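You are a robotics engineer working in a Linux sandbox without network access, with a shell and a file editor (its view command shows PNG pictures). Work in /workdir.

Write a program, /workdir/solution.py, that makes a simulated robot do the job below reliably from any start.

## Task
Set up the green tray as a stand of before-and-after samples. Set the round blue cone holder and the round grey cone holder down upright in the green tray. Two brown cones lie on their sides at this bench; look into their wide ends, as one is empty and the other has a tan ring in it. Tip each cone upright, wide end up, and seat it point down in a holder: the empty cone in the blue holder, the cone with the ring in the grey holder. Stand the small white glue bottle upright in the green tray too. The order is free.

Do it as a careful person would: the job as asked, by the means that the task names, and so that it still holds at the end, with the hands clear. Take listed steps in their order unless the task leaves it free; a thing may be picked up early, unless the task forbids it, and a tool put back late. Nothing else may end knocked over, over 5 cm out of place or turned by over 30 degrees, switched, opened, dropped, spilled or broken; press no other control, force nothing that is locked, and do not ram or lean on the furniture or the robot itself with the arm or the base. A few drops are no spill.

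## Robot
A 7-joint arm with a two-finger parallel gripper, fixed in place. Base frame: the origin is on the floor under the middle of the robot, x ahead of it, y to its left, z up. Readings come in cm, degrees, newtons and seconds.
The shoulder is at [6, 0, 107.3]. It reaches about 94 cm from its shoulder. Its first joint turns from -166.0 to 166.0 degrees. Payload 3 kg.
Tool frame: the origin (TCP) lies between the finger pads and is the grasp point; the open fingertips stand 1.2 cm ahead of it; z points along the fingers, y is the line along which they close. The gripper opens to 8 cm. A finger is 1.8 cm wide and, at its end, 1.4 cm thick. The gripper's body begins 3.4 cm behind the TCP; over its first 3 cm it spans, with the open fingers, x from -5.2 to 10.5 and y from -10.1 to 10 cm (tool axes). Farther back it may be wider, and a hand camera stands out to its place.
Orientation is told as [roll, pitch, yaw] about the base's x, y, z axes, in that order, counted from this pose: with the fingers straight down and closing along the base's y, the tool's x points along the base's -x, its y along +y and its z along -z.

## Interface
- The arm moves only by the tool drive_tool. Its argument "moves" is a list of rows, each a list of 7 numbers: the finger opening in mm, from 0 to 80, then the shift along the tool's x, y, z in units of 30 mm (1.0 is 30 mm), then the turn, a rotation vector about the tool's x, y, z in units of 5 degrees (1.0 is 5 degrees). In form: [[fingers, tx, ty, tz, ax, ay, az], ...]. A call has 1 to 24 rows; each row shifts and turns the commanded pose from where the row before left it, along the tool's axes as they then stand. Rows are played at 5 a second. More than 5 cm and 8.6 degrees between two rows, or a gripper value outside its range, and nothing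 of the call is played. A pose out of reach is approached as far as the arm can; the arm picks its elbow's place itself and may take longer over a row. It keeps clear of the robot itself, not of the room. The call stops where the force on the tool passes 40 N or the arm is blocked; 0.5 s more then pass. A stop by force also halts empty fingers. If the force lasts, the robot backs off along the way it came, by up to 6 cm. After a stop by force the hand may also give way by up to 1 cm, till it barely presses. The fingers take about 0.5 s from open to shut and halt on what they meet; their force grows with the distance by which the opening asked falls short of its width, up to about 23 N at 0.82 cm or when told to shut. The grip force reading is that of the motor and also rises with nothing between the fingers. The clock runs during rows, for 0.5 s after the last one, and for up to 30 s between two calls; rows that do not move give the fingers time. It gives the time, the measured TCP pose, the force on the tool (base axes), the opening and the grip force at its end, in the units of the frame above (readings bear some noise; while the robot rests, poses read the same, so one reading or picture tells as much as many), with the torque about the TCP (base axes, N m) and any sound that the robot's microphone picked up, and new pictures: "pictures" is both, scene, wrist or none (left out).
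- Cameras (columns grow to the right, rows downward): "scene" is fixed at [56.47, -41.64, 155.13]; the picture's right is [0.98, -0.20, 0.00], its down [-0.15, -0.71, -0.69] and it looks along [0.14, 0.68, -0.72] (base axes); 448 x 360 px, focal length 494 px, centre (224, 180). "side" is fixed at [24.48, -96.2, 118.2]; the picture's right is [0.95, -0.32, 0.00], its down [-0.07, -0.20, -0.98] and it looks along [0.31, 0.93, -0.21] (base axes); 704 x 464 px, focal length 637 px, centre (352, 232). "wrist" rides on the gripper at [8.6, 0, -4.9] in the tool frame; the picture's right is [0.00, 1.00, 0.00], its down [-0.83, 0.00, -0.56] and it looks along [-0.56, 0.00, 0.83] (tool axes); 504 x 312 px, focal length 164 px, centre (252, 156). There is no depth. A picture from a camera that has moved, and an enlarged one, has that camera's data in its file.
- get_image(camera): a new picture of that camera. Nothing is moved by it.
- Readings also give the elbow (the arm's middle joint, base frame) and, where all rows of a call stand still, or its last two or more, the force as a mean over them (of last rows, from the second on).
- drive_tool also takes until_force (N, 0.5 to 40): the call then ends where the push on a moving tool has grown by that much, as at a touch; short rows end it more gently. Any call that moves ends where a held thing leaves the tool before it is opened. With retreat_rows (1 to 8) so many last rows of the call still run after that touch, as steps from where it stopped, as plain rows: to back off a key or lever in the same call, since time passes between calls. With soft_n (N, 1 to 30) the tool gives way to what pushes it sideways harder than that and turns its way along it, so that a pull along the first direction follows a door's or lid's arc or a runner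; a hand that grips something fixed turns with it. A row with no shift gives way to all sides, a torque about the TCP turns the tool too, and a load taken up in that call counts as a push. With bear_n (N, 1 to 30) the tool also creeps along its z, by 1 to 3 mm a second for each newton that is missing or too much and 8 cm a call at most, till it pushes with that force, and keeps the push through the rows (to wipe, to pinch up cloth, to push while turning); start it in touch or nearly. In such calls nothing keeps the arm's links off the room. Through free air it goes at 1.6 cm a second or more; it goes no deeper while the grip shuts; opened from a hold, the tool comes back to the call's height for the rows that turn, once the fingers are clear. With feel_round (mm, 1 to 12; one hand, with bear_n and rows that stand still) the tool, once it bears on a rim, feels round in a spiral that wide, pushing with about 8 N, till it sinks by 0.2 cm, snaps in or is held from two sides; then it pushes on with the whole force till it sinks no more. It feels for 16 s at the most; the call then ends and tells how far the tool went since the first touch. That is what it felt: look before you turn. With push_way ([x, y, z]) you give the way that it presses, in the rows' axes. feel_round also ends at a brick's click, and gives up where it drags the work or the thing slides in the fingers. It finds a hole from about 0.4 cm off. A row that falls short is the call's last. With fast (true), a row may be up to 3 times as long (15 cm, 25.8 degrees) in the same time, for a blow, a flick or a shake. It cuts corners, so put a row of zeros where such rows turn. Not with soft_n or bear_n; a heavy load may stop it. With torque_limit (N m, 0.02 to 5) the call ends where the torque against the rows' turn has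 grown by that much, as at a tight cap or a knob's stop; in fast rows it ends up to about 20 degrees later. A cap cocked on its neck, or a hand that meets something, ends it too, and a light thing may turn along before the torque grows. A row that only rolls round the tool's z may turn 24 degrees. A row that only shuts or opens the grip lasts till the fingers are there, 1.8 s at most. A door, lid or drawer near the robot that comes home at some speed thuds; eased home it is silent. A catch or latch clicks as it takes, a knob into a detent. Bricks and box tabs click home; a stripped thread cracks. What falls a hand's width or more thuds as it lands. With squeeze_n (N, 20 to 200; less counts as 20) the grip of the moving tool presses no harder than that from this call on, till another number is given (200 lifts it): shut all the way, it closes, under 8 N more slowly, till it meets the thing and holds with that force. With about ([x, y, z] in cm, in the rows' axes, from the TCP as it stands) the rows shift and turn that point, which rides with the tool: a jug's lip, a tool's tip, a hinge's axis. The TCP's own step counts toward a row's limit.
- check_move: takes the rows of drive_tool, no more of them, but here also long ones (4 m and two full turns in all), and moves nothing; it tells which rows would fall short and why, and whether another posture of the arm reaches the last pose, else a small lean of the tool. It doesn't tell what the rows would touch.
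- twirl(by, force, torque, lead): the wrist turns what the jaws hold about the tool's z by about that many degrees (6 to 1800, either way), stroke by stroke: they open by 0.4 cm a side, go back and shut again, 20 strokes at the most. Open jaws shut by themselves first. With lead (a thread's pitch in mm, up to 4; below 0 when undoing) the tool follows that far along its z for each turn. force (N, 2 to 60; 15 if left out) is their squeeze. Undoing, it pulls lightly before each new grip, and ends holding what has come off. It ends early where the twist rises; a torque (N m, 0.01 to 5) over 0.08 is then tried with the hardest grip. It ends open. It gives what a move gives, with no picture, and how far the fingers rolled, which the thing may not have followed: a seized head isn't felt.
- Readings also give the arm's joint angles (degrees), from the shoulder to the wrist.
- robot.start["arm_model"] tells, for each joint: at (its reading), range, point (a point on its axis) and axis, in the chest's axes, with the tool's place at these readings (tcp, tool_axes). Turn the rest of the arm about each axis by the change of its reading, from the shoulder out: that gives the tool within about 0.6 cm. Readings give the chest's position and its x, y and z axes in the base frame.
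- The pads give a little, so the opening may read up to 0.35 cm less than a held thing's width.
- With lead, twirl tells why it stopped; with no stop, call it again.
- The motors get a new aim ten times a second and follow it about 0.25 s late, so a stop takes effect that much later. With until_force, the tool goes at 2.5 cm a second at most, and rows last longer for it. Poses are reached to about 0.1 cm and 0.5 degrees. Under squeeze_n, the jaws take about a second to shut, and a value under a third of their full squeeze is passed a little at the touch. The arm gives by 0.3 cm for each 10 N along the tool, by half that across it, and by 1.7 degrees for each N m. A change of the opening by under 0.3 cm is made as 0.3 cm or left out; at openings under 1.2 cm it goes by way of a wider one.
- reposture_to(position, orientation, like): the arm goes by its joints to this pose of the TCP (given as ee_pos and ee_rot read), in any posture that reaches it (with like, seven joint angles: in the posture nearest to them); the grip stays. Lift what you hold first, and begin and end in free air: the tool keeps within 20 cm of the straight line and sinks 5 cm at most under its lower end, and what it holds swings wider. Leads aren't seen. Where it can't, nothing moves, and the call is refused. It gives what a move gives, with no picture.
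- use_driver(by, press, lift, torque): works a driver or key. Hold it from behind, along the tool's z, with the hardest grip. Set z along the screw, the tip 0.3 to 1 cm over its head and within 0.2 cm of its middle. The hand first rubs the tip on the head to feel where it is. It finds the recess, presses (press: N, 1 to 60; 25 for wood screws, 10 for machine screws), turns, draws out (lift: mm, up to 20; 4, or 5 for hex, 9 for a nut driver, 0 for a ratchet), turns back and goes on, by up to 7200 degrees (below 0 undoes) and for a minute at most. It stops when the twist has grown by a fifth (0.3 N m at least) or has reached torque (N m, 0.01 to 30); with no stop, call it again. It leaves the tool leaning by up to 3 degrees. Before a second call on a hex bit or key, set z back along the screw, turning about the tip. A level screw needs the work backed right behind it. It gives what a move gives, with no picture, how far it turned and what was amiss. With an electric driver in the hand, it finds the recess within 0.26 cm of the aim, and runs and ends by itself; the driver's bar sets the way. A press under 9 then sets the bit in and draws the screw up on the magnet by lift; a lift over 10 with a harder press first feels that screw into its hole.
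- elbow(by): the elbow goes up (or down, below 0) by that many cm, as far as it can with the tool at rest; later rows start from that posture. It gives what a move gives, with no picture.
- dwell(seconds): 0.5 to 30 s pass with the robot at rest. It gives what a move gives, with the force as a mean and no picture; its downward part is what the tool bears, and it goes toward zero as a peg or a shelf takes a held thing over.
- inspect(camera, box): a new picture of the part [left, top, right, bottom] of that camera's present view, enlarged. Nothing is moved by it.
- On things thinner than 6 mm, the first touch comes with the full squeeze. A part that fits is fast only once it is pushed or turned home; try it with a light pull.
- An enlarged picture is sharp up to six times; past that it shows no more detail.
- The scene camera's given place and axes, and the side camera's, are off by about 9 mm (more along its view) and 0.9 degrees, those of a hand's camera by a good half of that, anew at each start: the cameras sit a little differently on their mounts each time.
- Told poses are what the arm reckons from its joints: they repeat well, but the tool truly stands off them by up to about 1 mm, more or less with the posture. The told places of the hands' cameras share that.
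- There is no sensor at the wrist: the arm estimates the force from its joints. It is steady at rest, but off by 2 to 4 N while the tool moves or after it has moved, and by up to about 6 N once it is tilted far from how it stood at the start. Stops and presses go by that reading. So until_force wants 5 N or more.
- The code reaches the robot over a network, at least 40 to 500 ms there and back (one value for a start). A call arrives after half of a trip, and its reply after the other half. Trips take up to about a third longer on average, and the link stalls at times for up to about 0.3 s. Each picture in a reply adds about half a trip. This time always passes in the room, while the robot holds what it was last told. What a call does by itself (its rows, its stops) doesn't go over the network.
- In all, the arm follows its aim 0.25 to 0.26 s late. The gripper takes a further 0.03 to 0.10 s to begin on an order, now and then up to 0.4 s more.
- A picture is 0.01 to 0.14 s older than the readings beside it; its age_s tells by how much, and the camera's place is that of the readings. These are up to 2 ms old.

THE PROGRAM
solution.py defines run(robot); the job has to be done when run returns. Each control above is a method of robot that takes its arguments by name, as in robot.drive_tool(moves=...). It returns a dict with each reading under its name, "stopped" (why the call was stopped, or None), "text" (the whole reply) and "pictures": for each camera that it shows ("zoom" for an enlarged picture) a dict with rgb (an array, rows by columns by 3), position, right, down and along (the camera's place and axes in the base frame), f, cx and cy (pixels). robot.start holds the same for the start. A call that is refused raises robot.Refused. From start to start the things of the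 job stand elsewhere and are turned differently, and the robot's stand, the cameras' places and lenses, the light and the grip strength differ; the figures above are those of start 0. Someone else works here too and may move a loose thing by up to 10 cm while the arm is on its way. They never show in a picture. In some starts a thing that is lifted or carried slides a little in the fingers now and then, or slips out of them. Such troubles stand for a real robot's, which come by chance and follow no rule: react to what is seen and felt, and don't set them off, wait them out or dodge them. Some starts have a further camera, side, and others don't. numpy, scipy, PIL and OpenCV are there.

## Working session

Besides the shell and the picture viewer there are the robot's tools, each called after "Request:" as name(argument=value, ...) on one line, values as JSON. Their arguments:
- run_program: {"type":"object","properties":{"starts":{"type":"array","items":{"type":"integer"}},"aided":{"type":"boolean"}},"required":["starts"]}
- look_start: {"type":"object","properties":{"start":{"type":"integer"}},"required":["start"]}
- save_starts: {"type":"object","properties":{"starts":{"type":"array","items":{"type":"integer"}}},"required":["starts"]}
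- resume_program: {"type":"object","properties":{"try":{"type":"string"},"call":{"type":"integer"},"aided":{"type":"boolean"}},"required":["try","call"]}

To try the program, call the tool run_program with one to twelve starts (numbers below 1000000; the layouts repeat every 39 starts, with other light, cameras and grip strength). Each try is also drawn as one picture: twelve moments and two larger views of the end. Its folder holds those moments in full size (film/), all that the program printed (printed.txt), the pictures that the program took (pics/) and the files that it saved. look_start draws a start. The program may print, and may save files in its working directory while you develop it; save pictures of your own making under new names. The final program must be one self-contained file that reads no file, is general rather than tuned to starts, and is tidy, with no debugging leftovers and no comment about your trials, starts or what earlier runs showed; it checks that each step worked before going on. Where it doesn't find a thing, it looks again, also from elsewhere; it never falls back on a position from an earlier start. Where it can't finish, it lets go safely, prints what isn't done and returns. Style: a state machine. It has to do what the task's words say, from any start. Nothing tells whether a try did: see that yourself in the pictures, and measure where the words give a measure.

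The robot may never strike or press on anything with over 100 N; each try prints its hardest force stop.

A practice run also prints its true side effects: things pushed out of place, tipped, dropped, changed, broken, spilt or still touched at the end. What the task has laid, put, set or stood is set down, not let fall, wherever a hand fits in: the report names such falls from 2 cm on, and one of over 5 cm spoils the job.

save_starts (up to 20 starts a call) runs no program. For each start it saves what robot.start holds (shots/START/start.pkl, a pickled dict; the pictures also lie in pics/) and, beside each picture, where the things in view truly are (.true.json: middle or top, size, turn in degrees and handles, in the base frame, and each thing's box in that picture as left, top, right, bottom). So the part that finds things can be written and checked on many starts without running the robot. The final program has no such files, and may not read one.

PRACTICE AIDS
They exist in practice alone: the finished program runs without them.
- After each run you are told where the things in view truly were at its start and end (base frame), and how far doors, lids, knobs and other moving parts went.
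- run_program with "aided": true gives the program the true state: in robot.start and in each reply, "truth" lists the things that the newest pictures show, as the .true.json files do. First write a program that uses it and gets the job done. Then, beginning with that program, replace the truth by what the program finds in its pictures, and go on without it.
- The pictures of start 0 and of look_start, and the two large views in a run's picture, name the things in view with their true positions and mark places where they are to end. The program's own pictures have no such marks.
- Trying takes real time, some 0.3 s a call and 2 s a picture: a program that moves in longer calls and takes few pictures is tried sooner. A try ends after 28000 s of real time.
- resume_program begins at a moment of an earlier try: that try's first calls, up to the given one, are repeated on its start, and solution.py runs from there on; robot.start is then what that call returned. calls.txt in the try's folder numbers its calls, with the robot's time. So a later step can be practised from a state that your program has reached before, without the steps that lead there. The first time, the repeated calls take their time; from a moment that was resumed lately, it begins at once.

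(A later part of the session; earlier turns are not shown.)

```bash
cd /workdir && ls && wc -l src/* && cat mk.sh && cat runs/011_start2/dev.txt | head -80
```

```text
data.py
dev.py
exp
mk.sh
pics
runs
shots
solution.py
src
start0
tools.py
v
  249 src/a_geometry.py
  235 src/b_vision.py
  114 src/c_find.py
  181 src/d_reach.py
  297 src/e_plan.py
   61 src/f_arm.py
   92 src/g_eyes.py
  302 src/h_job.py
 1531 total
cd /workdir
if [ "$1" = final ]; then cat src/[a-z]_*.py > solution.py; else cat src/[a-z]_*.py exp/devlog.py > solution.py; fi
python -m pyflakes solution.py 2>/dev/null | grep -v "redefinition of unused 'run'"; python -c "import ast;ast.parse(open('solution.py').read())"
      find blue holder False
      find second cone False
      find grey holder False
      find blue holder False
      find grey holder False
      find blue holder False
      find grey holder False
survey   -> IDENTIFY t=100 cpu=84.0 pic=17 [-1.77 -0.22  0.99 -0.91  4.08 -6.68] 1725
      green tray [12.98 66.04 77.5 ] green err [-0.02  0.04  0.  ] yaw 8 tilt 0/None
      first cone [50.89 11.49 76.75] 
      glue bottle [-82.37  45.86  80.4 ] glue  err [-131.07  -18.64    0.  ] yaw 66 tilt 0/0
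      second cone [-26.45  34.03  76.75] 
      travel FAILED r53.1 a22 z91.6 tilt15 to-112 from r62.0 a122 z107.0 tilt0 to-135
      travel FAILED r54.4 a25 z90.0 tilt30 to-115 from r62.0 a122 z107.0 tilt0 to-135
      travel FAILED r54.5 a21 z91.4 tilt15 to-141 from r62.0 a122 z107.0 tilt0 to-135
      travel FAILED r51.2 a22 z91.9 tilt15 to-82 from r62.0 a122 z107.0 tilt0 to-135
      travel FAILED r52.3 a23 z91.6 tilt15 to-143 from r62.0 a122 z107.0 tilt0 to-135
      travel FAILED r50.8 a24 z91.4 tilt15 to-114 from r62.0 a122 z107.0 tilt0 to-135
      travel FAILED r54.9 a25 z90.0 tilt30 to-145 from r62.0 a122 z107.0 tilt0 to-135
      travel FAILED r53.1 a21 z91.9 tilt15 to-171 from r62.0 a122 z107.0 tilt0 to-135
      travel FAILED r55.3 a18 z91.4 tilt15 to-168 from r62.0 a122 z107.0 tilt0 to-135
      travel FAILED r54.5 a20 z91.6 tilt15 to-140 from r62.0 a122 z107.0 tilt0 to-135
      travel FAILED r55.3 a19 z91.4 tilt15 to-169 from r62.0 a122 z107.0 tilt0 to-135
      travel FAILED r55.2 a16 z91.4 tilt15 to164 from r62.0 a122 z107.0 tilt0 to-135
      find second cone False
      track second cone GONE 
      check: would fall short: row 20, 21, 22, 23 (row 20: the arm would meet the robot's body; short by 0.8 cm and 6.0 degrees; another posture of the arm reaches the last pose)
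      check: would fall short: row 21, 22, 23, 24 (row 21: the arm would meet the robot's body; short by 0.8 cm and 6.0 degrees; another posture of the arm reaches the last pose)
      check: would fall short: row 22, 23, 24 (row 22: the arm would meet the robot's body; short by 0.7 cm and 6.0 degrees; another posture of the arm reaches the last pose)
      check: would fall short: row 21, 22, 23, 24 (row 21: the arm would meet the robot's body; short by 0.6 cm and 6.0 degrees; another posture of the arm reaches the last pose)
      travel FAILED r41.0 a134 z102.0 tilt0 to0 from r56.3 a129 z91.5 tilt15 to170
      check: would fall short: row 21, 22, 23, 24 (row 21: the arm would meet the robot's body; short by 0.5 cm and 6.0 degrees; another posture of the arm reaches the last pose)
      check: would fall short: row 21, 22, 23, 24 (row 21: the arm would meet the robot's body; short by 0.4 cm and 5.0 degrees; another posture of the arm reaches the last pose)
      check: would fall short: row 21, 22, 23, 24 (row 21: the arm would meet the robot's body; short by 0.3 cm and 5.0 degrees; another posture of the arm reaches the last pose)
      check: would fall short: row 22, 23, 24 (row 22: the arm would meet the robot's body; short by 0.5 cm and 8.0 degrees; another posture of the arm reaches the last pose)
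      travel FAILED r46.4 a141 z102.0 tilt0 to-87 from r56.3 a129 z91.5 tilt15 to170
      find second cone False
      travel FAILED r62.9 a84 z107.0 tilt0 to0 from r52.7 a131 z101.9 tilt0 to-18
      travel FAILED r62.0 a65 z107.0 tilt0 to0 from r52.7 a131 z101.9 tilt0 to-18
      travel FAILED r62.0 a46 z107.0 tilt0 to0 from r52.7 a131 z101.9 tilt0 to-18
      find second cone True
      travel FAILED r40.3 a28 z91.4 tilt15 to122 from r52.7 a131 z101.9 tilt0 to-18
      travel FAILED r38.6 a27 z91.4 tilt15 to93 from r52.7 a131 z101.9 tilt0 to-18
      travel FAILED r41.6 a30 z91.6 tilt15 to150 from r52.7 a131 z101.9 tilt0 to-18
      travel FAILED r37.7 a28 z91.6 tilt15 to62 from r52.7 a131 z101.9 tilt0 to-18
      find second cone False
      track second cone GONE 
      find second cone False
      find second cone False
      find second cone False
identify -> PLAN     t=182 cpu=22.8 pic=31 [-1.77 -0.22  0.99 -0.91  4.08 -6.68] 1725
      green tray [12.98 66.04 77.5 ] green err [-0.02  0.04  0.  ] yaw 8 tilt 0/None
      first cone [50.89 11.49 76.75] 
      glue bottle [-82.37  45.86  80.4 ] glue  err [-131.07  -18.64    0.  ] yaw 66 tilt 0/0
plan     -> REVIEW   t=182 cpu=0.2 pic=31 
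      track first cone HIDDEN 
      track glue bottle HIDDEN glue  err [-131.07  -18.64    0.  ] yaw 66 tilt 0/0
review   -> PLAN     t=205 cpu=0.2 pic=33 [-1.77 -0.22  0.99 -0.91  4.08 -6.68] 1725
      green tray [13.13 66.02 77.5 ] green err [0.13 0.02 0.  ] yaw 8 tilt 0/0
      first cone [50.89 11.49 76.75] 
      glue bottle [-82.37  45.86  80.4 ] glue  err [-131.07  -18.64    0.  ] yaw 66 tilt 0/0
plan     -> LEAVE    t=205 cpu=0.2 pic=33 
leave    -> None     t=205 cpu=0.0 pic=33 
```

```bash
cd /workdir && cat src/a_geometry.py src/b_vision.py
```

```text
"""Set up the green tray as a stand of before-and-after samples.

The hand camera finds the tray, the holders, the cones and the glue bottle by fitting
their known shapes to its pictures. A planner then picks, for one thing at a time, a grip
and a place that the arm can reach without touching anything else. A state machine
carries each step out, checks it by touch and by sight, and plans anew from what it sees.

Lengths are in cm, angles in degrees, and poses are 4 x 4 matrices in the base frame.
"""
import itertools
from collections import Counter
from dataclasses import dataclass, replace
from enum import Enum
from functools import cache, cached_property, reduce

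import cv2
import numpy as np
from scipy import ndimage
from scipy.optimize import least_squares
from scipy.spatial import ConvexHull, KDTree
from scipy.spatial.transform import Rotation

BENCH_Z = 75.0
TRAY_FLOOR = 0.4                        # thickness of the tray's floor
TRAY_INNER = np.array([11.3, 13.8])     # half sides of the tray's floor
TRAY_OUTER = np.array([13.0, 15.5])     # half sides of the tray's rim
TRAY_HEIGHT = 5.0
HOLDER_HEIGHT = 5.2
CONE_LENGTH = 9.9
CONE_SLOPE = 19.0                       # between a cone's axis and its flats
CONE_SEAT = 0.45                        # height of a seated cone's point over the holder's foot
PAD_MIDDLE = 0.28                       # the pads' middle lies this far ahead of the TCP
FULL_OPENING = 8.0
HOVER = 11.0                            # the hand comes in and leaves this far along its fingers
HORIZON = 3.0                           # clearances beyond this count as ample
UP = np.array([0.0, 0.0, 1.0])


# ---------------------------------------------------------------- poses

def shift(x=0.0, y=0.0, z=0.0):
    """Translations; the arguments may be arrays."""
    xyz = np.stack(np.broadcast_arrays(x, y, z), -1)
    pose = np.tile(np.eye(4), xyz.shape[:-1] + (1, 1))
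    pose[..., :3, 3] = xyz
    return pose


def twist(rotvec):
    """Rotations by vectors in degrees."""
    rotvec = np.asarray(rotvec, float)
    pose = shift(np.zeros(rotvec.shape[:-1]))
    matrix = Rotation.from_rotvec(rotvec.reshape(-1, 3), degrees=True).as_matrix()
    pose[..., :3, :3] = matrix.reshape(rotvec.shape[:-1] + (3, 3))
    return pose


def turn(axis, angle):
    """Rotations about the axis 'x', 'y' or 'z'; the angle may be an array."""
    return twist(np.multiply.outer(angle, np.eye(3)["xyz".index(axis)]))


def inverse(pose):
    return np.linalg.inv(pose)


def apply(pose, points):
    """Points (P, 3) moved by one pose or by a stack of poses."""
    return points @ np.swapaxes(pose[..., :3, :3], -1, -2) + pose[..., None, :3, 3]


def unit(vectors):
    return vectors / np.maximum(np.linalg.norm(vectors, axis=-1, keepdims=True), 1e-9)


def dot(a, b):
    return np.sum(a * b, -1)


def heading(vector):
    return np.degrees(np.arctan2(vector[..., 1], vector[..., 0]))


def wrap(angle, middle=0.0):
    return (angle - middle + 180.0) % 360.0 - 180.0 + middle


def lean(pose):
    """Angle between a pose's z axis and the vertical."""
    return np.degrees(np.arccos(np.clip(pose[..., 2, 2], -1.0, 1.0)))


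def difference(a, b):
    """Distance and angle between two poses."""
    angle = np.degrees(Rotation.from_matrix(a[:3, :3].T @ b[:3, :3]).magnitude())
    return np.linalg.norm(a[:3, 3] - b[:3, 3]), angle


def grid(*axes):
    """All combinations of the given values, as one array for each axis."""
    return [a.ravel() for a in np.meshgrid(*axes, indexing="ij")]


FINGERS_DOWN = turn("y", 180.0)


# ---------------------------------------------------------------- shapes

def oval(half_x, z, half_y=None, corners=24):
    angle = np.linspace(0.0, 2 * np.pi, corners, endpoint=False)
    return np.column_stack([half_x * np.cos(angle), (half_y or half_x) * np.sin(angle),
                            np.full(corners, z)])


def box(xs, ys, zs):
    return np.column_stack(grid(xs, ys, zs)).astype(float)


def rounded_rectangle(half, radius, z):
    points = oval(radius, z) @ turn("z", 7.5)[:3, :3]
    points[:, :2] += np.sign(points[:, :2]) * (half - radius)
    return points


def surface_points(triangles, spacing):
    """Points spread over triangles, about one for each cell of the given spacing."""
    points = []
    for a, b, c in triangles:
        count = int(2 * max(np.linalg.norm(b - a), np.linalg.norm(c - a)) / spacing) + 2
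        u, v = grid(*[np.linspace(0.0, 1.0, count)] * 2)
        points.append((a + np.outer(u, b - a) + np.outer(v, c - a))[u + v < 1.001])
    points = np.vstack([np.vstack(triangles)] + points)
    return points[np.unique((points / spacing).round(), axis=0, return_index=True)[1]]


class Shape:
    """A union of convex parts, each given by its corners.

    The parts give the outline in a picture. Creases are level loops that show as edges from
    above. Solids, where given, stand in for the parts when clearances are worked out.
    """
    CELL = 0.25

    def __init__(self, parts, creases=(), solids=None):
        self.parts, self.creases = parts, creases
        self.solids = solids or parts
        self.corners = np.vstack(parts)
        self.middle = (self.corners.min(0) + self.corners.max(0)) / 2
        self.radius = np.linalg.norm(self.corners - self.middle, axis=1).max()
        self.origin = self.corners.min(0) - HORIZON

    @cached_property
    def points(self):
        return surface_points([t for s in self.solids for t in s[ConvexHull(s).simplices]], 0.8)

    @cached_property
    def planes(self):
        return [np.unique(ConvexHull(s).equations.round(4), axis=0).astype(np.float32) for s in self.solids]

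    @cached_property
    def field(self):
        """The distance from the shape on a grid round it, erring low near edges."""
        x, y, z = np.ix_(*[np.arange(low, high + HORIZON + self.CELL, self.CELL, dtype=np.float32)
                           for low, high in zip(self.origin, self.corners.max(0))])
        field = np.float32(HORIZON)
        for planes in self.planes:
            heights = (a * x + b * y + (c * z + d) for a, b, c, d in planes)
            field = np.minimum(field, reduce(np.maximum, heights))
        return field

    def gaps(self, poses, points):
        """The least distance from the shape, at each pose, to any of the points."""
        to_cells = (shift(*(0.5 - self.origin / self.CELL))
                    @ np.diag([1 / self.CELL] * 3 + [1.0]) @ inverse(poses)).astype(np.float32)
        points = np.column_stack([points, np.ones(len(points))]).astype(np.float32).T
        last = np.array(self.field.shape, np.float32)[:, None] - 1
        gaps = np.full(len(poses), HORIZON)
        for first in range(0, len(poses) if points.size else 0, 64):
            cells = np.clip(to_cells[first:first + 64, :3] @ points, 0, last).astype(np.int32)
            gaps[first:first + 64] = self.field[cells[:, 0], cells[:, 1], cells[:, 2]].min(1)
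        return gaps

    def hides(self, pose, eye, points, margin=0.2):
        """Whether the shape stands between an eye and each point."""
        local = apply(inverse(pose), np.vstack([eye, points]))
        hidden = np.zeros(len(points), bool)
        for planes in self.planes:
            slope = (local[1:] - local[0]) @ planes[:, :3].T + 1e-9
            crossing = (margin - planes[:, :3] @ local[0] - planes[:, 3]) / slope
            enters = np.where(slope < 0, crossing, 0.0).max(1, initial=0.0)
            hidden |= enters < np.where(slope > 0, crossing, 1.0).min(1, initial=1.0)
        return hidden

    def lowest(self, poses):
        return apply(poses, self.corners)[..., 2].min(-1)


def solid(*corner_sets):
    return np.vstack(corner_sets)


def tray_walls():
    walls = []
    for (along, across), side in itertools.product([(0, 1), (1, 0)], (-1, 1)):
        low = box([side * TRAY_INNER[across]], [-TRAY_INNER[along], TRAY_INNER[along]], [TRAY_FLOOR])
        high = box(side * (TRAY_OUTER[across] - np.array([0.0, 0.9])),
                   [-TRAY_OUTER[along], TRAY_OUTER[along]], [TRAY_HEIGHT])
        walls.append(solid(low, high)[:, [across, along, 2]])
    return walls


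TRAY = Shape([solid(rounded_rectangle(TRAY_INNER + 0.4, 1.6, 0.0),
                    rounded_rectangle(TRAY_OUTER, 2.0, TRAY_HEIGHT - 0.3),
                    rounded_rectangle(TRAY_OUTER, 2.0, TRAY_HEIGHT))], solids=tray_walls())
HOLDER = Shape([solid(oval(4.0, 0.0), oval(4.0, 0.65), oval(2.85, 1.1)),
                solid(oval(2.85, 1.1), oval(2.77, HOLDER_HEIGHT))],
               creases=[oval(2.15, HOLDER_HEIGHT, corners=6), oval(2.75, HOLDER_HEIGHT)])
CONE = Shape([solid(oval(0.17, 0.0, corners=6), oval(4.1, CONE_LENGTH, corners=6))])
BOTTLE = Shape([solid(oval(1.55, 0.0, 1.0), oval(1.7, 0.2, 1.15), oval(1.7, 4.4, 1.15),
                      oval(1.45, 5.4, 1.0), oval(0.65, 6.25, 0.6)),
                solid(oval(0.77, 6.3), oval(0.77, 7.2), oval(0.38, 7.5)),
                solid(oval(0.38, 7.5, corners=12), oval(0.12, 10.8, corners=12))])


def fingertip(opening, side):
    ys = side * (opening / 2 + np.array([0.0, 1.4]))
    return solid(box([-0.9, 0.9], ys, [-0.65, 0.9]), box([-0.6, 0.6], ys, [1.2]))


def finger_shank(opening, side):
    return solid(box([-0.9, 0.9], side * (opening / 2 + np.array([0.6, 1.5])), [-0.65]),
                 box([-1.05, 1.05], side * (opening / 2 + np.array([0.9, 2.65])), [-2.3, -3.4]))


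def fingers(opening):
    return [part(opening, side) for part in (fingertip, finger_shank) for side in (-1, 1)]


HAND_BODY = Shape([
    solid(box([-1.9, 1.9], [-9.7, 9.7], [-3.4]), box([-2.3, 2.3], [-10.3, 10.3], [-4.6]),
          box([-3.1, 3.1], [-10.1, 10.1], [-10.8])),                                      # palm
    box([-5.3, -2.0], [-1.7, 1.7], [-4.2, -8.2]),                                         # counterweight
    box([7.4, 11.2], [-1.4, 1.4], [-4.6, -8.2]),                                          # camera
    solid(box([2.5], [-0.6, 0.6], [-8.6, -9.9]), box([8.5], [-0.6, 0.6], [-6.4, -7.7])),  # its rod
    solid(oval(4.6, -10.5, corners=12), oval(4.6, -15.5, corners=12),
          box([-2.8, 2.8], [-9.3], [-10.5, -15.5])),                                      # last link
    solid(oval(4.6, -15.5, corners=12), oval(4.6, -29.0, corners=12))])                   # last joint
HAND = Shape(HAND_BODY.parts + fingers(FULL_OPENING))
HAND_ON_ITS_WAY_IN = Shape([solid(part, part - HOVER * UP) for part in HAND.parts])


# ---------------------------------------------------------------- pictures

# A colour is its log brightness, log red over green and log blue over green, then their spreads.
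GREEN = ((3.8, -0.5, -0.41), (0.9, 0.19, 0.17))
BLUE = ((4.1, -0.18, 0.25), (0.7, 0.17, 0.14))
GREY = ((4.2, 0.0, -0.11), (0.5, 0.12, 0.12))
BROWN = ((3.5, 0.34, -0.2), (0.6, 0.19, 0.2))
WHITE = ((4.9, 0.08, -0.13), (0.55, 0.14, 0.13))
WOOD = ((4.0, 0.45, -0.6), (0.7, 0.17, 0.19))
BLACK = ((2.7, -0.03, -0.05), (0.65, 0.2, 0.22))
BORDER_COLOURS = {TRAY: GREEN, CONE: BROWN}     # these tell a thing's outline from its inner edges


@cache
def hand_in_view(opening):
    return Shape(HAND_BODY.parts[:1] + fingers(opening))


class View:
    """A picture and its camera. A hand camera's picture also knows where the hand is."""

    def __init__(self, picture, mount=None, opening=FULL_OPENING):
        self.rgb = picture["rgb"]
        self.size = np.array(self.rgb.shape[1::-1])
        self.f = picture["f"]
        self.centre = np.array([picture["cx"], picture["cy"]]) - 0.5
        self.told = shift(*picture["position"])
        axes = np.column_stack([picture[name] for name in ("right", "down", "along")])
        self.told[:3, :3] = Rotation.from_matrix(axes).as_matrix()
        self.camera = self.told
        self.tool = None if mount is None else self.told @ inverse(mount)
        self.blockers = [] if mount is None else [(hand_in_view(round(opening, 1)), self.tool)]
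        self.smooth = cv2.GaussianBlur(np.sqrt(self.rgb.astype(np.float32) + 8.0), (0, 0), 0.8)
        self.grain = 0.03 + np.median(np.linalg.norm(np.diff(self.smooth, axis=1), axis=-1))
        red, green, blue = np.moveaxis(np.log(np.maximum(self.smooth ** 2 - 6.0, 1.0)), -1, 0)
        self.colours = np.dstack([(red + green + blue) / 3, red - green, blue - green])
        self.colour_map, self.edge_map = cache(self.colour_map), cache(self.edge_map)

    def project(self, points):
        """Pixels of points; those behind the camera land far outside the picture."""
        local = (points - self.camera[:3, 3]) @ self.camera[:3, :3]
        return self.centre + self.f * local[..., :2] / np.maximum(local[..., 2:], 0.5)

    def scale(self, point):
        """Pixels for each cm at a point."""
        return self.f / max((point - self.camera[:3, 3]) @ self.camera[:3, 2], 0.5)

    def frames(self, pixels):
        return np.all((pixels > 2) & (pixels < self.size - 3), -1)

    def cells(self, pixels):
        """Rows and columns of the nearest pixels."""
        column, row = np.moveaxis(np.clip(pixels + 0.5, 0, self.size - 1).astype(int), -1, 0)
        return row, column

    def shows(self, points, blockers=()):
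        """Whether points are in the picture and not behind the hand or the blockers."""
        shown = self.frames(self.project(points))
        for shape, pose in [*self.blockers, *blockers]:
            shown[shown] = ~shape.hides(pose, self.camera[:3, 3], points[shown])
        return shown

    def colour_map(self, colour):
        """How near each pixel comes to a colour, from 0 to 1."""
        off = (self.colours - np.float32(colour[0])) / np.float32(colour[1])
        return np.exp(-dot(off, off) ** 2 / 16)

    def likeness(self, colour, points):
        return self.colour_map(colour)[self.cells(self.project(points))]

    def edge_map(self, slack):
        """How clear an edge lies within some pixels, for each of eight directions across it."""
        gx = cv2.Sobel(self.smooth, -1, 1, 0, scale=0.125)
        gy = cv2.Sobel(self.smooth, -1, 0, 1, scale=0.125)
        strength = np.sqrt(dot(gx, gx) + dot(gy, gy)) + 1e-6
        clarity = strength ** 2 / (strength ** 2 + (2.5 * self.grain) ** 2)
        maps = []
        for angle in np.arange(8) * np.pi / 8:
            across = np.linalg.norm(gx * np.cos(angle) + gy * np.sin(angle), axis=-1) / strength
            maps.append(cv2.dilate((clarity * across ** 8).astype(np.float32), np.ones((2 * slack + 1,) * 2)))
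        return np.array(maps)


def mean_likeness(views, colour, points, blockers=None):
    """The likeness over the views that show each point, and the number of those views."""
    shown = np.array([view.frames(view.project(points)) if blockers is None else view.shows(points, blockers)
                      for view in views])
    likeness = np.array([view.likeness(colour, points) for view in views])
    return (likeness * shown).sum(0) / np.maximum(shown.sum(0), 1), shown.sum(0)


# ---------------------------------------------------------------- fitting shapes to pictures

QUARTER_TURN = np.array([[0.0, -1.0], [1.0, 0.0]])


def loop_samples(corners, pixels, spacing):
    """Evenly spaced points along a closed loop, with their outward normals in the picture."""
    sides = np.roll(pixels, -1, 0) - pixels
    ends = np.concatenate([[0.0], np.cumsum(np.linalg.norm(sides, axis=1))])
    count = int(np.clip(ends[-1] / spacing, 6, 240))
    where = np.interp((np.arange(count) + 0.5) * ends[-1] / count, ends, np.arange(len(ends)))
    side = np.minimum(where.astype(int), len(sides) - 1)
    points = corners[side] + (where - side)[:, None] * (np.roll(corners, -1, 0) - corners)[side]
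    return points, unit(sides[side] @ QUARTER_TURN)


def outline(view, shape, pose, spacing=4.0):
    """Points of a shape (in its own frame) that show as edges, and their normals in the picture."""
    hulls = []
    for part in shape.parts:
        pixels = view.project(apply(pose, part)).astype(np.float32)
        order = cv2.convexHull(pixels, returnPoints=False).ravel()
        hulls.append((part[order], pixels[order]))
    found = []
    for corners, pixels in hulls:
        points, normals = loop_samples(corners, pixels, spacing)
        outer = np.ones(len(points), bool)
        beside = view.project(apply(pose, points)) + normals
        for _, other in hulls:
            if other is not pixels:
                outward = (np.roll(other, -1, 0) - other) @ QUARTER_TURN
                outer &= np.any(beside @ outward.T > dot(other, outward), axis=1)
        found.append((points[outer], normals[outer]))
    for loop in shape.creases:
        if unit(view.camera[:3, 3] - apply(pose, loop).mean(0)) @ pose[:3, 2] > 0.25:
            found.append(loop_samples(loop, view.project(apply(pose, loop)), spacing))
    return tuple(np.vstack(column) for column in zip(*found))


class Edges:
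    """The outline of a shape in a picture, and the sharpest edge within a span across it."""

    def __init__(self, view, shape, pose, span, blockers=()):
        points, normals = outline(view, shape, pose)
        shown = view.shows(apply(pose, points), blockers)
        self.view, self.points, self.normals, self.share = view, points[shown], normals[shown], shown.mean()
        self.pixels = view.project(apply(pose, self.points))
        self.clear = np.zeros(len(self.points), bool)
        if shown.any():
            self.scale = view.scale(apply(pose, self.points).mean(0))
            self.snap(int(np.clip(span * self.scale, 3, 24)), BORDER_COLOURS.get(shape))

    def snap(self, half, colour):
        steps = np.arange(-half - 2, half + 3)
        across = self.pixels[:, None] + steps[:, None] * self.normals[:, None]
        tangents = (self.normals @ QUARTER_TURN)[:, None]
        profile = sum(cv2.remap(self.view.smooth, (across + k * tangents).astype(np.float32), None,
                                cv2.INTER_LINEAR) for k in (-1.5, 0.0, 1.5)) / 3
        slope = np.linalg.norm(profile[:, 2:] - profile[:, :-2], axis=-1) / 2
        left, middle, right = slope[:, :-2], slope[:, 1:-1], slope[:, 2:]
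        peak = (middle >= left) & (middle >= right) & self.view.frames(across[:, 2:-2])
        merit = peak * np.sqrt(middle) * np.exp(-0.8 * (steps[2:-2] / half) ** 2)
        if colour:
            likeness = self.view.colour_map(colour)[self.view.cells(across)]
            merit *= 0.2 + np.maximum(likeness[:, :-4] - likeness[:, 4:], 0.0)
        best = np.arange(len(merit)), merit.argmax(1)
        left, middle, right = left[best], middle[best], right[best]
        fraction = np.clip(0.5 * (right - left) / np.maximum(2 * middle - left - right, 1e-6), -0.5, 0.5)
        self.pixels = self.pixels + (steps[2:-2][best[1]] + fraction)[:, None] * self.normals
        self.clear = peak[best] & (middle > 1.5 * self.view.grain)

    def misses(self, pose):
        """How many pixels the outline at a pose lies off the clear edges."""
        return dot(self.view.project(apply(pose, self.points)) - self.pixels, self.normals)[self.clear]

    def hits(self, pose):
        return np.sum(np.abs(self.misses(pose)) < max(1.0, 0.1 * self.scale)) if self.clear.any() else 0


def small_motion(values):
    """The pose for a shift (3 values) and a rotation vector (3 values)."""
    return shift(*values[:3]) @ twist(values[3:])


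# How freely a fitted thing may shift and turn, along and about the axes of its pivot.
ON_BENCH = np.array([3.0, 3.0, 0.0, 0.0, 0.0, 30.0])
IN_FINGERS = np.array([1.0, 0.1, 1.0, 2.0, 15.0, 2.0])
UNSETTLED = np.array([1.0, 1.0, 0.5, 5.0, 5.0, 15.0])
ASKEW = np.array([1.5, 1.5, 1.0, 12.0, 12.0, 20.0])
CAMERA_PLAY = np.array([0.5, 0.5, 1.0, 0.6, 0.6, 0.6])


@dataclass
class Fit:
    pose: np.ndarray
    support: float          # share of the shown outline that lies on an edge
    share: float            # how much of the outline the best picture shows


def refine(shape, pose, views, blockers=(), freedom=ON_BENCH, pivot=None, spans=(0.8, 0.5, 0.25)):
    """Move a shape, as far as its freedom about the pivot allows, till it fits the pictures."""
    if pivot is None:
        pivot = shift(*apply(pose, shape.middle[None])[0])
    start, axes = inverse(pivot) @ pose, np.diag(freedom)[freedom > 0]
    amounts = np.zeros(len(axes))

    def moved(values):
        return pivot @ small_motion(values @ axes) @ start

    def misses(values):
        there = moved(values)
        return np.concatenate([e.misses(there) for e in edges] + [2.0 * values])

    for span in spans:
        edges = [Edges(view, shape, moved(amounts), span, blockers) for view in views]
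        amounts = least_squares(misses, amounts, loss="cauchy", f_scale=max(0.7, 3 * span), max_nfev=8).x
    pose = moved(amounts)
    support = sum(e.hits(pose) for e in edges) / max(sum(len(e.points) for e in edges), 1)
    return Fit(pose, support, max(e.share for e in edges))


def calibrate(views, things, error, spans):
    """Fit the hand camera's offset on its mount and the things' places to several pictures at once."""
    values = np.concatenate([error / CAMERA_PLAY, np.zeros(3 * len(things))])

    def placed(values):
        offset = small_motion(values[:6] * CAMERA_PLAY)
        for view in views:
            view.camera = view.told @ offset
        return [(shape, shift(x, y) @ shift(*pose[:3, 3]) @ turn("z", 10 * spin) @ shift(*-pose[:3, 3]) @ pose)
                for (shape, pose), (x, y, spin) in zip(things, values[6:].reshape(-1, 3))]

    def misses(values):
        now = placed(values)
        return np.concatenate([e.misses(now[k][1]) for k, e in edges] + [values])

    for span in spans:
        now = placed(values)
        edges = [(k, Edges(view, *thing, span, now[:k] + now[k + 1:]))
                 for k, thing in enumerate(now) for view in views]
        values = least_squares(misses, values, loss="cauchy", f_scale=max(0.6, 2 * span), max_nfev=8).x
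    return values[:6] * CAMERA_PLAY, [pose for _, pose in placed(values)]
```

```bash
cd /workdir && cat src/c_find.py src/d_reach.py
```

```text
# ---------------------------------------------------------------- finding things

def resting(shape, tilt, turns, roll=0.0):
    """Poses of a shape tilted on the level z = 0, with its middle over the origin."""
    tilted = turn("x", tilt) @ turn("z", roll) @ shift(*-shape.middle)
    return turn("z", turns) @ shift(z=-shape.lowest(tilted)) @ tilted


ALL_ROUND = np.arange(0.0, 360.0, 10.0)
AS_FOUND = {HOLDER: resting(HOLDER, 0.0, [0.0, 20.0, 40.0]),
            CONE: resting(CONE, 90.0 - CONE_SLOPE, ALL_ROUND),
            BOTTLE: resting(BOTTLE, 0.0, [0.0, 45.0, 90.0, 135.0])}
TOPPLED = {HOLDER: resting(HOLDER, 105.0, ALL_ROUND),
           CONE: resting(CONE, 180.0, ALL_ROUND[:6]),
           BOTTLE: resting(BOTTLE, 90.0, ALL_ROUND)}


def bench_grid(step, z):
    """A square grid of points round the robot, as rows and columns."""
    ticks = np.arange(-110.0, 110.0, step)
    return np.stack(np.broadcast_arrays(ticks[:, None], ticks[None], z), -1)


def rough_tray(views):
    """The tray's pose from the largest green patch, or None if that is too small."""
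    points = bench_grid(1.0, BENCH_Z + TRAY_HEIGHT - 1.0)
    green = (mean_likeness(views, GREEN, points)[0] > 0.4) & (polar(points)[0] < 100)
    labels = ndimage.label(ndimage.binary_opening(ndimage.binary_closing(green), iterations=2))[0]
    areas = np.bincount(labels.ravel(), minlength=2)[1:]
    if areas.max() < TRAY_OUTER.prod():
        return None
    middle, sides, angle = cv2.minAreaRect(points[labels == areas.argmax() + 1][:, :2].astype(np.float32))
    return shift(*middle, BENCH_Z) @ turn("z", angle + 90.0 * (sides[0] > sides[1]))


def rough_poses(shape, colour, rests, views, tiles, floor):
    """The best matches of a shape's outline and colour, within square tiles of 6 cm."""
    offsets = box(*[np.arange(-3.0, 3.0, 0.4)] * 2, [0.0])
    height = apply(rests[0], shape.middle[None])[0] * UP
    core, surround = oval(0.12 * shape.radius, 0.0, corners=5), oval(1.1 * shape.radius, 0.0, corners=8)
    matches = []
    for tile in tiles:
        spots = tile + offsets
        spots[:, 2] = floor(spots)
        likeness = mean_likeness(views, colour, spots[:, None] + height + core)[0].mean(1)
        if shape in BORDER_COLOURS:
            likeness -= mean_likeness(views, colour, spots[:, None] + height + surround)[0].mean(1) ** 2
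        spots, likeness = spots[likeness > 0.4], likeness[likeness > 0.4]
        seeing = [view for view in views if view.frames(view.project(spots + height)).any()]
        for rest in rests if seeing else []:
            pose, edge, seen = shift(*spots[0]) @ rest, 0.0, 0.0
            for view in seeing:
                scale = view.scale(spots[0] + height)
                points, normals = outline(view, shape, pose, 0.7 * scale)
                pixels = view.project(apply(pose, points) + (spots - spots[0])[:, None])
                across = np.round(heading(normals) / 22.5).astype(int) % 8
                edges = view.edge_map(int(np.clip(0.28 * scale, 1, 4)))[(across, *view.cells(pixels))]
                framed = view.frames(pixels)
                edge, seen = edge + (edges * framed).mean(1), seen + framed.mean(1)
            score = edge / (seen + 0.3) * likeness ** 0.3
            matches.append((score.max(), shift(*spots[score.argmax()]) @ rest))
    return [pose for _, pose in sorted(matches, key=lambda match: -match[0])]


def colour_share(shape, colour, pose, views, blockers):
    """How much of what shows of a shape has its colour."""
    inner = apply(pose, shape.middle + 0.6 * (shape.points[::4] - shape.middle))
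    likeness, count = mean_likeness(views, colour, inner, blockers)
    return likeness[count > 0].mean() if count.any() else 0.0


def search(shape, colour, rests, views, tiles, floor, blockers, tries=6):
    """Good fits of a shape at different places in the tiles, the best first."""
    tried, fits = [], []
    for pose in rough_poses(shape, colour, rests, views, tiles, floor):
        middle = apply(pose, shape.middle[None])
        if (sum(np.linalg.norm(middle - other) < 4.0 for other in tried) >= 2
                or any(other.gaps(there[None], middle)[0] < 1.0 for other, there in blockers)):
            continue
        tried.append(middle)
        fit = refine(shape, pose, views, blockers)
        fit.support *= min(1.0, 2.0 * colour_share(shape, colour, fit.pose, views, blockers))
        fits.append(fit)
        if len(tried) == tries:
            break
    distinct = []
    for fit in sorted(fits, key=lambda fit: -fit.support):
        middles = [apply(other.pose, shape.middle[None]) for other in (fit, *distinct)]
        if fit.share > 0.5 and all(np.linalg.norm(middles[0] - other) > 4.0 for other in middles[1:]):
            distinct.append(fit)
    return distinct


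def find_furniture(views, blockers):
    """Points on the wooden walls and the black bulk that rise from the bench."""
    step, levels = 1.5, BENCH_Z + np.arange(0.5, 46.0, 1.5)
    heights = np.zeros(bench_grid(step, 0.0).shape[:2])
    for colour, widest in ((WOOD, 0.5), (BLACK, 6.5)):
        feet = bench_grid(step, BENCH_Z + widest)
        taken = np.abs(polar(feet)[0] - 75.0) < 33.0
        shown = np.array([view.shows(feet[taken], blockers) for view in views])
        alike = np.array([view.likeness(colour, feet[taken]) > 0.15 for view in views])
        taken[taken] = (shown.sum(0) > 1) & (alike | ~shown).all(0)
        taken = ndimage.binary_opening(ndimage.binary_closing(taken), np.ones((3, 3)))
        columns = feet[taken][:, None] * (1 - UP) + np.maximum(levels, BENCH_Z + widest)[:, None] * UP
        likeness, count = mean_likeness(views, colour, columns)
        filled = np.logical_and.accumulate((likeness > 0.45) | (count == 0), axis=1)
        heights[taken] = np.maximum(heights[taken], filled.sum(1))
    heights = (heights > 0) * ndimage.maximum_filter(heights, 3)
    filled = np.arange(len(levels)) < heights[..., None]
    row, column, level = np.nonzero(filled & ~ndimage.binary_erosion(filled, border_value=1))
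    return bench_grid(step, 0.0)[row, column] + levels[level, None] * UP


# ---------------------------------------------------------------- reach and clearance

SHOULDER = np.array([6.0, 0.0, 107.3])
UPPER_ARM, FOREARM, FOREARM_KINK = 32.66, 39.28, np.radians(12.1)
WRIST_BEHIND, WRIST_ASIDE = 20.7, 8.8           # the wrist's place from the TCP and the tool's axis
ROLLS = np.linspace(-203.0, 113.0, 56)          # readings of the last joint that are tried
ARM_BALLS = np.array([[0, -0.5], [0, 4], [0, 8], [9, 7], [18, 4], [27, 0]])  # up the forearm, leftward
ARM_RADIUS = 5.3


def polar(points):
    """Distance and bearing from the shoulder, seen from above."""
    away = points - SHOULDER
    return np.hypot(away[..., 0], away[..., 1]), heading(away)


def from_polar(radius, bearing, z):
    return shift(SHOULDER[0] + radius * np.cos(np.radians(bearing)),
                 SHOULDER[1] + radius * np.sin(np.radians(bearing)), z)


def excess(value, start, width):
    """A cost that is nil up to start and has grown to one a width later."""
    return (np.maximum(value - start, 0.0) / width) ** 2


class Postures:
    """The easiest arm posture for each tool pose. Its strain is infinite out of reach."""

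    def __init__(self, tools):
        x, y, z, tcp = (tools[:, None, :3, k].astype(np.float32) for k in range(4))
        roll = np.radians(ROLLS, dtype=np.float32)[:, None]
        outward = np.sin(roll) * y - np.cos(roll) * x
        hinge = np.cross(outward, z)
        wrist = tcp - WRIST_BEHIND * z - WRIST_ASIDE * outward - SHOULDER.astype(np.float32)
        span = np.sqrt(dot(wrist, wrist))
        along = wrist / span[..., None]
        left = unit(np.cross(UP.astype(np.float32), along))
        up = np.cross(along, left)
        cosine = (span ** 2 + FOREARM ** 2 - UPPER_ARM ** 2) / (2 * span * FOREARM)
        bend = np.arccos(np.clip(cosine, -1, 1)) + FOREARM_KINK

        # The elbow swings out of the upright plane till the forearm is square to the wrist's hinge.
        a, b = dot(up, hinge), dot(left, hinge)
        ratio = dot(along, hinge) / np.tan(bend) / np.maximum(np.hypot(a, b), 1e-6)
        middle = np.arctan2(b, a)
        swing = middle - np.sign(middle) * np.arccos(np.clip(ratio, -1, 1))
        cos, sin = np.cos(swing)[..., None], np.sin(swing)[..., None]
        up, left = cos * up + sin * left, cos * left - sin * up
        forearm = np.cos(bend)[..., None] * along - np.sin(bend)[..., None] * up
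        spin = np.degrees(np.arccos(np.clip(dot(left, hinge), -1, 1)))
        flex = np.degrees(np.arctan2(dot(np.cross(forearm, z), hinge), dot(forearm, z)))
        swing = np.abs(np.degrees(swing))

        strain = ((swing / 20) ** 2 + (spin / 80) ** 2 + excess(-flex, 12, 12) + excess(span, 70.0, 1.5)
                  + excess(np.abs(ROLLS + 45), 0, 300) + excess(np.abs(ROLLS + 45), 140, 18))
        strain[(span > UPPER_ARM + FOREARM - 0.1) | (np.abs(ratio) > 1) | (swing > 70)
               | (spin > 155) | (flex < -32)] = np.inf
        row, best = np.arange(len(tools))[:, None], strain.argmin(1)[:, None]
        self.strain, self.roll = strain.min(1), ROLLS[best[:, 0]]

        # The arm picks its own posture, so the balls cover those near the easiest as well.
        near = np.clip(best + np.array([-12, -6, 0, 6, 12]), 0, len(ROLLS) - 1)
        near = np.where(np.isfinite(strain[row, near]), near, best)
        wrist, forearm, hinge = (vectors[row, near][:, :, None] for vectors in (wrist, forearm, hinge))
        balls = SHOULDER + wrist - ARM_BALLS[:, :1] * forearm + ARM_BALLS[:, 1:] * hinge
        self.balls = balls.reshape(len(tools), near.shape[1] * len(ARM_BALLS), 3)


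def arm_gaps(balls, points):
    """The least distance from the wrist and the forearm to the points."""
    distances = KDTree(points).query(balls, distance_upper_bound=ARM_RADIUS + HORIZON)[0]
    return np.minimum(distances.min(-1) - ARM_RADIUS, HORIZON)


def crowding(gaps, least=0.5, ample=2.5):
    """The cost of passing close to something."""
    return np.where(gaps < least, np.inf, 4.0 * excess(-gaps, -ample, ample - least))


class Stances:
    """Tool poses that the hand comes in to along its fingers, and what they cost."""

    def __init__(self, tools, floor, fixed, cost=0.0):
        self.tools, flat = tools, tools.reshape(-1, 4, 4)
        cost = (cost + crowding(HAND.lowest(tools) - floor, 0.25, 1.0)).ravel()
        index = np.flatnonzero(np.isfinite(cost))
        postures = Postures(flat[index])
        reached = postures.strain < 6.0
        cost[index] += np.where(reached, postures.strain, np.inf)
        self.index, self.balls = index[reached], postures.balls[reached]
        self.roll = np.zeros(tools.shape[:-2])
        self.roll.flat[index] = postures.roll
        cost[self.index] += 0.3 * Postures(flat[self.index] @ shift(z=-HOVER)).strain
        self.cost = cost.reshape(tools.shape[:-2]) + self.crowding(fixed)
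        usable = np.isfinite(self.cost.ravel()[self.index])
        self.index, self.balls = self.index[usable], self.balls[usable]

    def crowding(self, points):
        """What each pose costs more if there are such points to keep clear of."""
        cost = np.zeros(self.tools.shape[:-2], np.float32)
        if len(self.index) and len(points):
            gaps = HAND_ON_ITS_WAY_IN.gaps(self.tools.reshape(-1, 4, 4)[self.index], points)
            cost.flat[self.index] = crowding(np.minimum(gaps, arm_gaps(self.balls, points)))
        return cost


# ---------------------------------------------------------------- routes

def swing_and_twist(pose):
    """A pose's lean (a rotation vector in its own axes) and then its turn about the vertical."""
    swing = unit(np.cross(pose[2, :3], UP)) * lean(pose)
    return swing, heading((pose @ twist(-swing))[:3, 0])


def straight(a, b, step=3.0):
    """Tool poses on the short way from a to b, without a."""
    distance, angle = difference(a, b)
    if distance + angle < 1e-6:
        return np.empty((0, 4, 4))
    share = np.linspace(0.0, 1.0, int(max(distance / step, angle / 6.0)) + 2)[1:, None]
    rotvec = Rotation.from_matrix(a[:3, :3].T @ b[:3, :3]).as_rotvec(degrees=True)
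    return shift(*(share * (b - a)[:3, 3]).T) @ a @ twist(share * rotvec)


def sweep(a, b, frame, roll_change):
    """Tool poses from a to b round the shoulder, such that a frame in the hand leans evenly."""
    ends = []
    for pose in (a @ frame, b @ frame):
        swing, spin = swing_and_twist(pose)
        ends.append(np.array([*polar(pose[:3, 3]), pose[2, 3], spin, *swing]))
    change = ends[1] - ends[0]
    change[3] = wrap(change[3], change[1] - roll_change)
    count = max(np.linalg.norm([change[0], np.radians(change[1]) * ends[0][0], change[2]]) / 2.5,
                np.linalg.norm(change[3:]) / 6.0)
    values = ends[0] + np.linspace(0.0, 1.0, int(count) + 2)[1:, None] * change
    return from_polar(*values.T[:3]) @ turn("z", values[:, 3]) @ twist(values[:, 4:]) @ inverse(frame)


def routes(start, roll, goal, points, load=None, held=FINGERS_DOWN):
    """Ways from one tool pose to another, the best first: up, round the shoulder and down.

    A load is a shape at the pose `held` in the hand; it is carried as low as is safe.
    """
    def raised(tool, height, reach):
        place = (tool @ held)[:3, 3]
        radius, bearing = polar(place)
        there = from_polar(min(radius, reach), bearing, max(place[2], BENCH_Z + height))
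        return shift(z=there[2, 3] - place[2]) @ tool, shift(*(there[:3, 3] - place)) @ tool

    roll_change = Postures(goal[None]).roll[0] - roll
    found = {}
    heights = (1.0, 3.5, 7.0, 9.5, 13.5, 18.0) if load else (12.0, 17.0, 22.0, 28.0)
    for height, reach in itertools.product(heights, (100.0, 74.0, 64.0)):
        (up, drawn_in), (above, near) = raised(start, height, reach), raised(goal, height, reach)
        way = np.vstack([straight(start, up), straight(up, drawn_in), sweep(drawn_in, near, held, roll_change),
                         straight(near, above), straight(above, goal)])
        key, postures = way.round(2).tobytes(), Postures(way)
        if key in found or np.isinf(postures.strain[1:]).any():
            continue
        gaps = np.minimum(HAND.gaps(way, points), arm_gaps(postures.balls, points))
        gaps = np.minimum(gaps, HAND.lowest(way) - BENCH_Z + 1.0)
        if load:
            gaps = np.minimum(gaps, load.gaps(way @ held, points) + 0.3)
            gaps = np.minimum(gaps, 5.0 * (load.lowest(way @ held) - BENCH_Z) + 1.0)
        cost = crowding(gaps, min(0.5, gaps[0] - 0.3, gaps[-1] - 0.3)).sum()
        if np.isfinite(cost):
            found[key] = (cost + np.minimum(postures.strain[1:], 8.0).mean() + 0.02 * len(way) + 0.1 * height, way)
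    return [way for _, way in sorted(found.values(), key=lambda entry: entry[0])]


def viewpoints(target, direction, mount, points, distance=14.0):
    """Tool poses whose camera looks at a target from about a direction, the best first."""
    bearing, tilt, spin = grid(np.arange(0.0, 360.0, 30.0), [0.0, 15.0, 30.0], np.arange(0.0, 360.0, 30.0))
    tools = (shift(*target) @ turn("z", bearing) @ turn("y", -tilt) @ FINGERS_DOWN @ turn("z", spin)
             @ shift(2.0, 0.0, -distance))[(tilt > 0) | (bearing == 0)]
    off = np.degrees(np.arccos(np.clip(unit((tools @ mount)[:, :3, 3] - target) @ unit(direction), -1, 1)))
    cost = Stances(tools, BENCH_Z + 4.0, points, (off / 20) ** 2 + (180.0 - lean(tools)) / 40).cost
    return tools[np.argsort(cost)[:np.isfinite(cost).sum()]]
```

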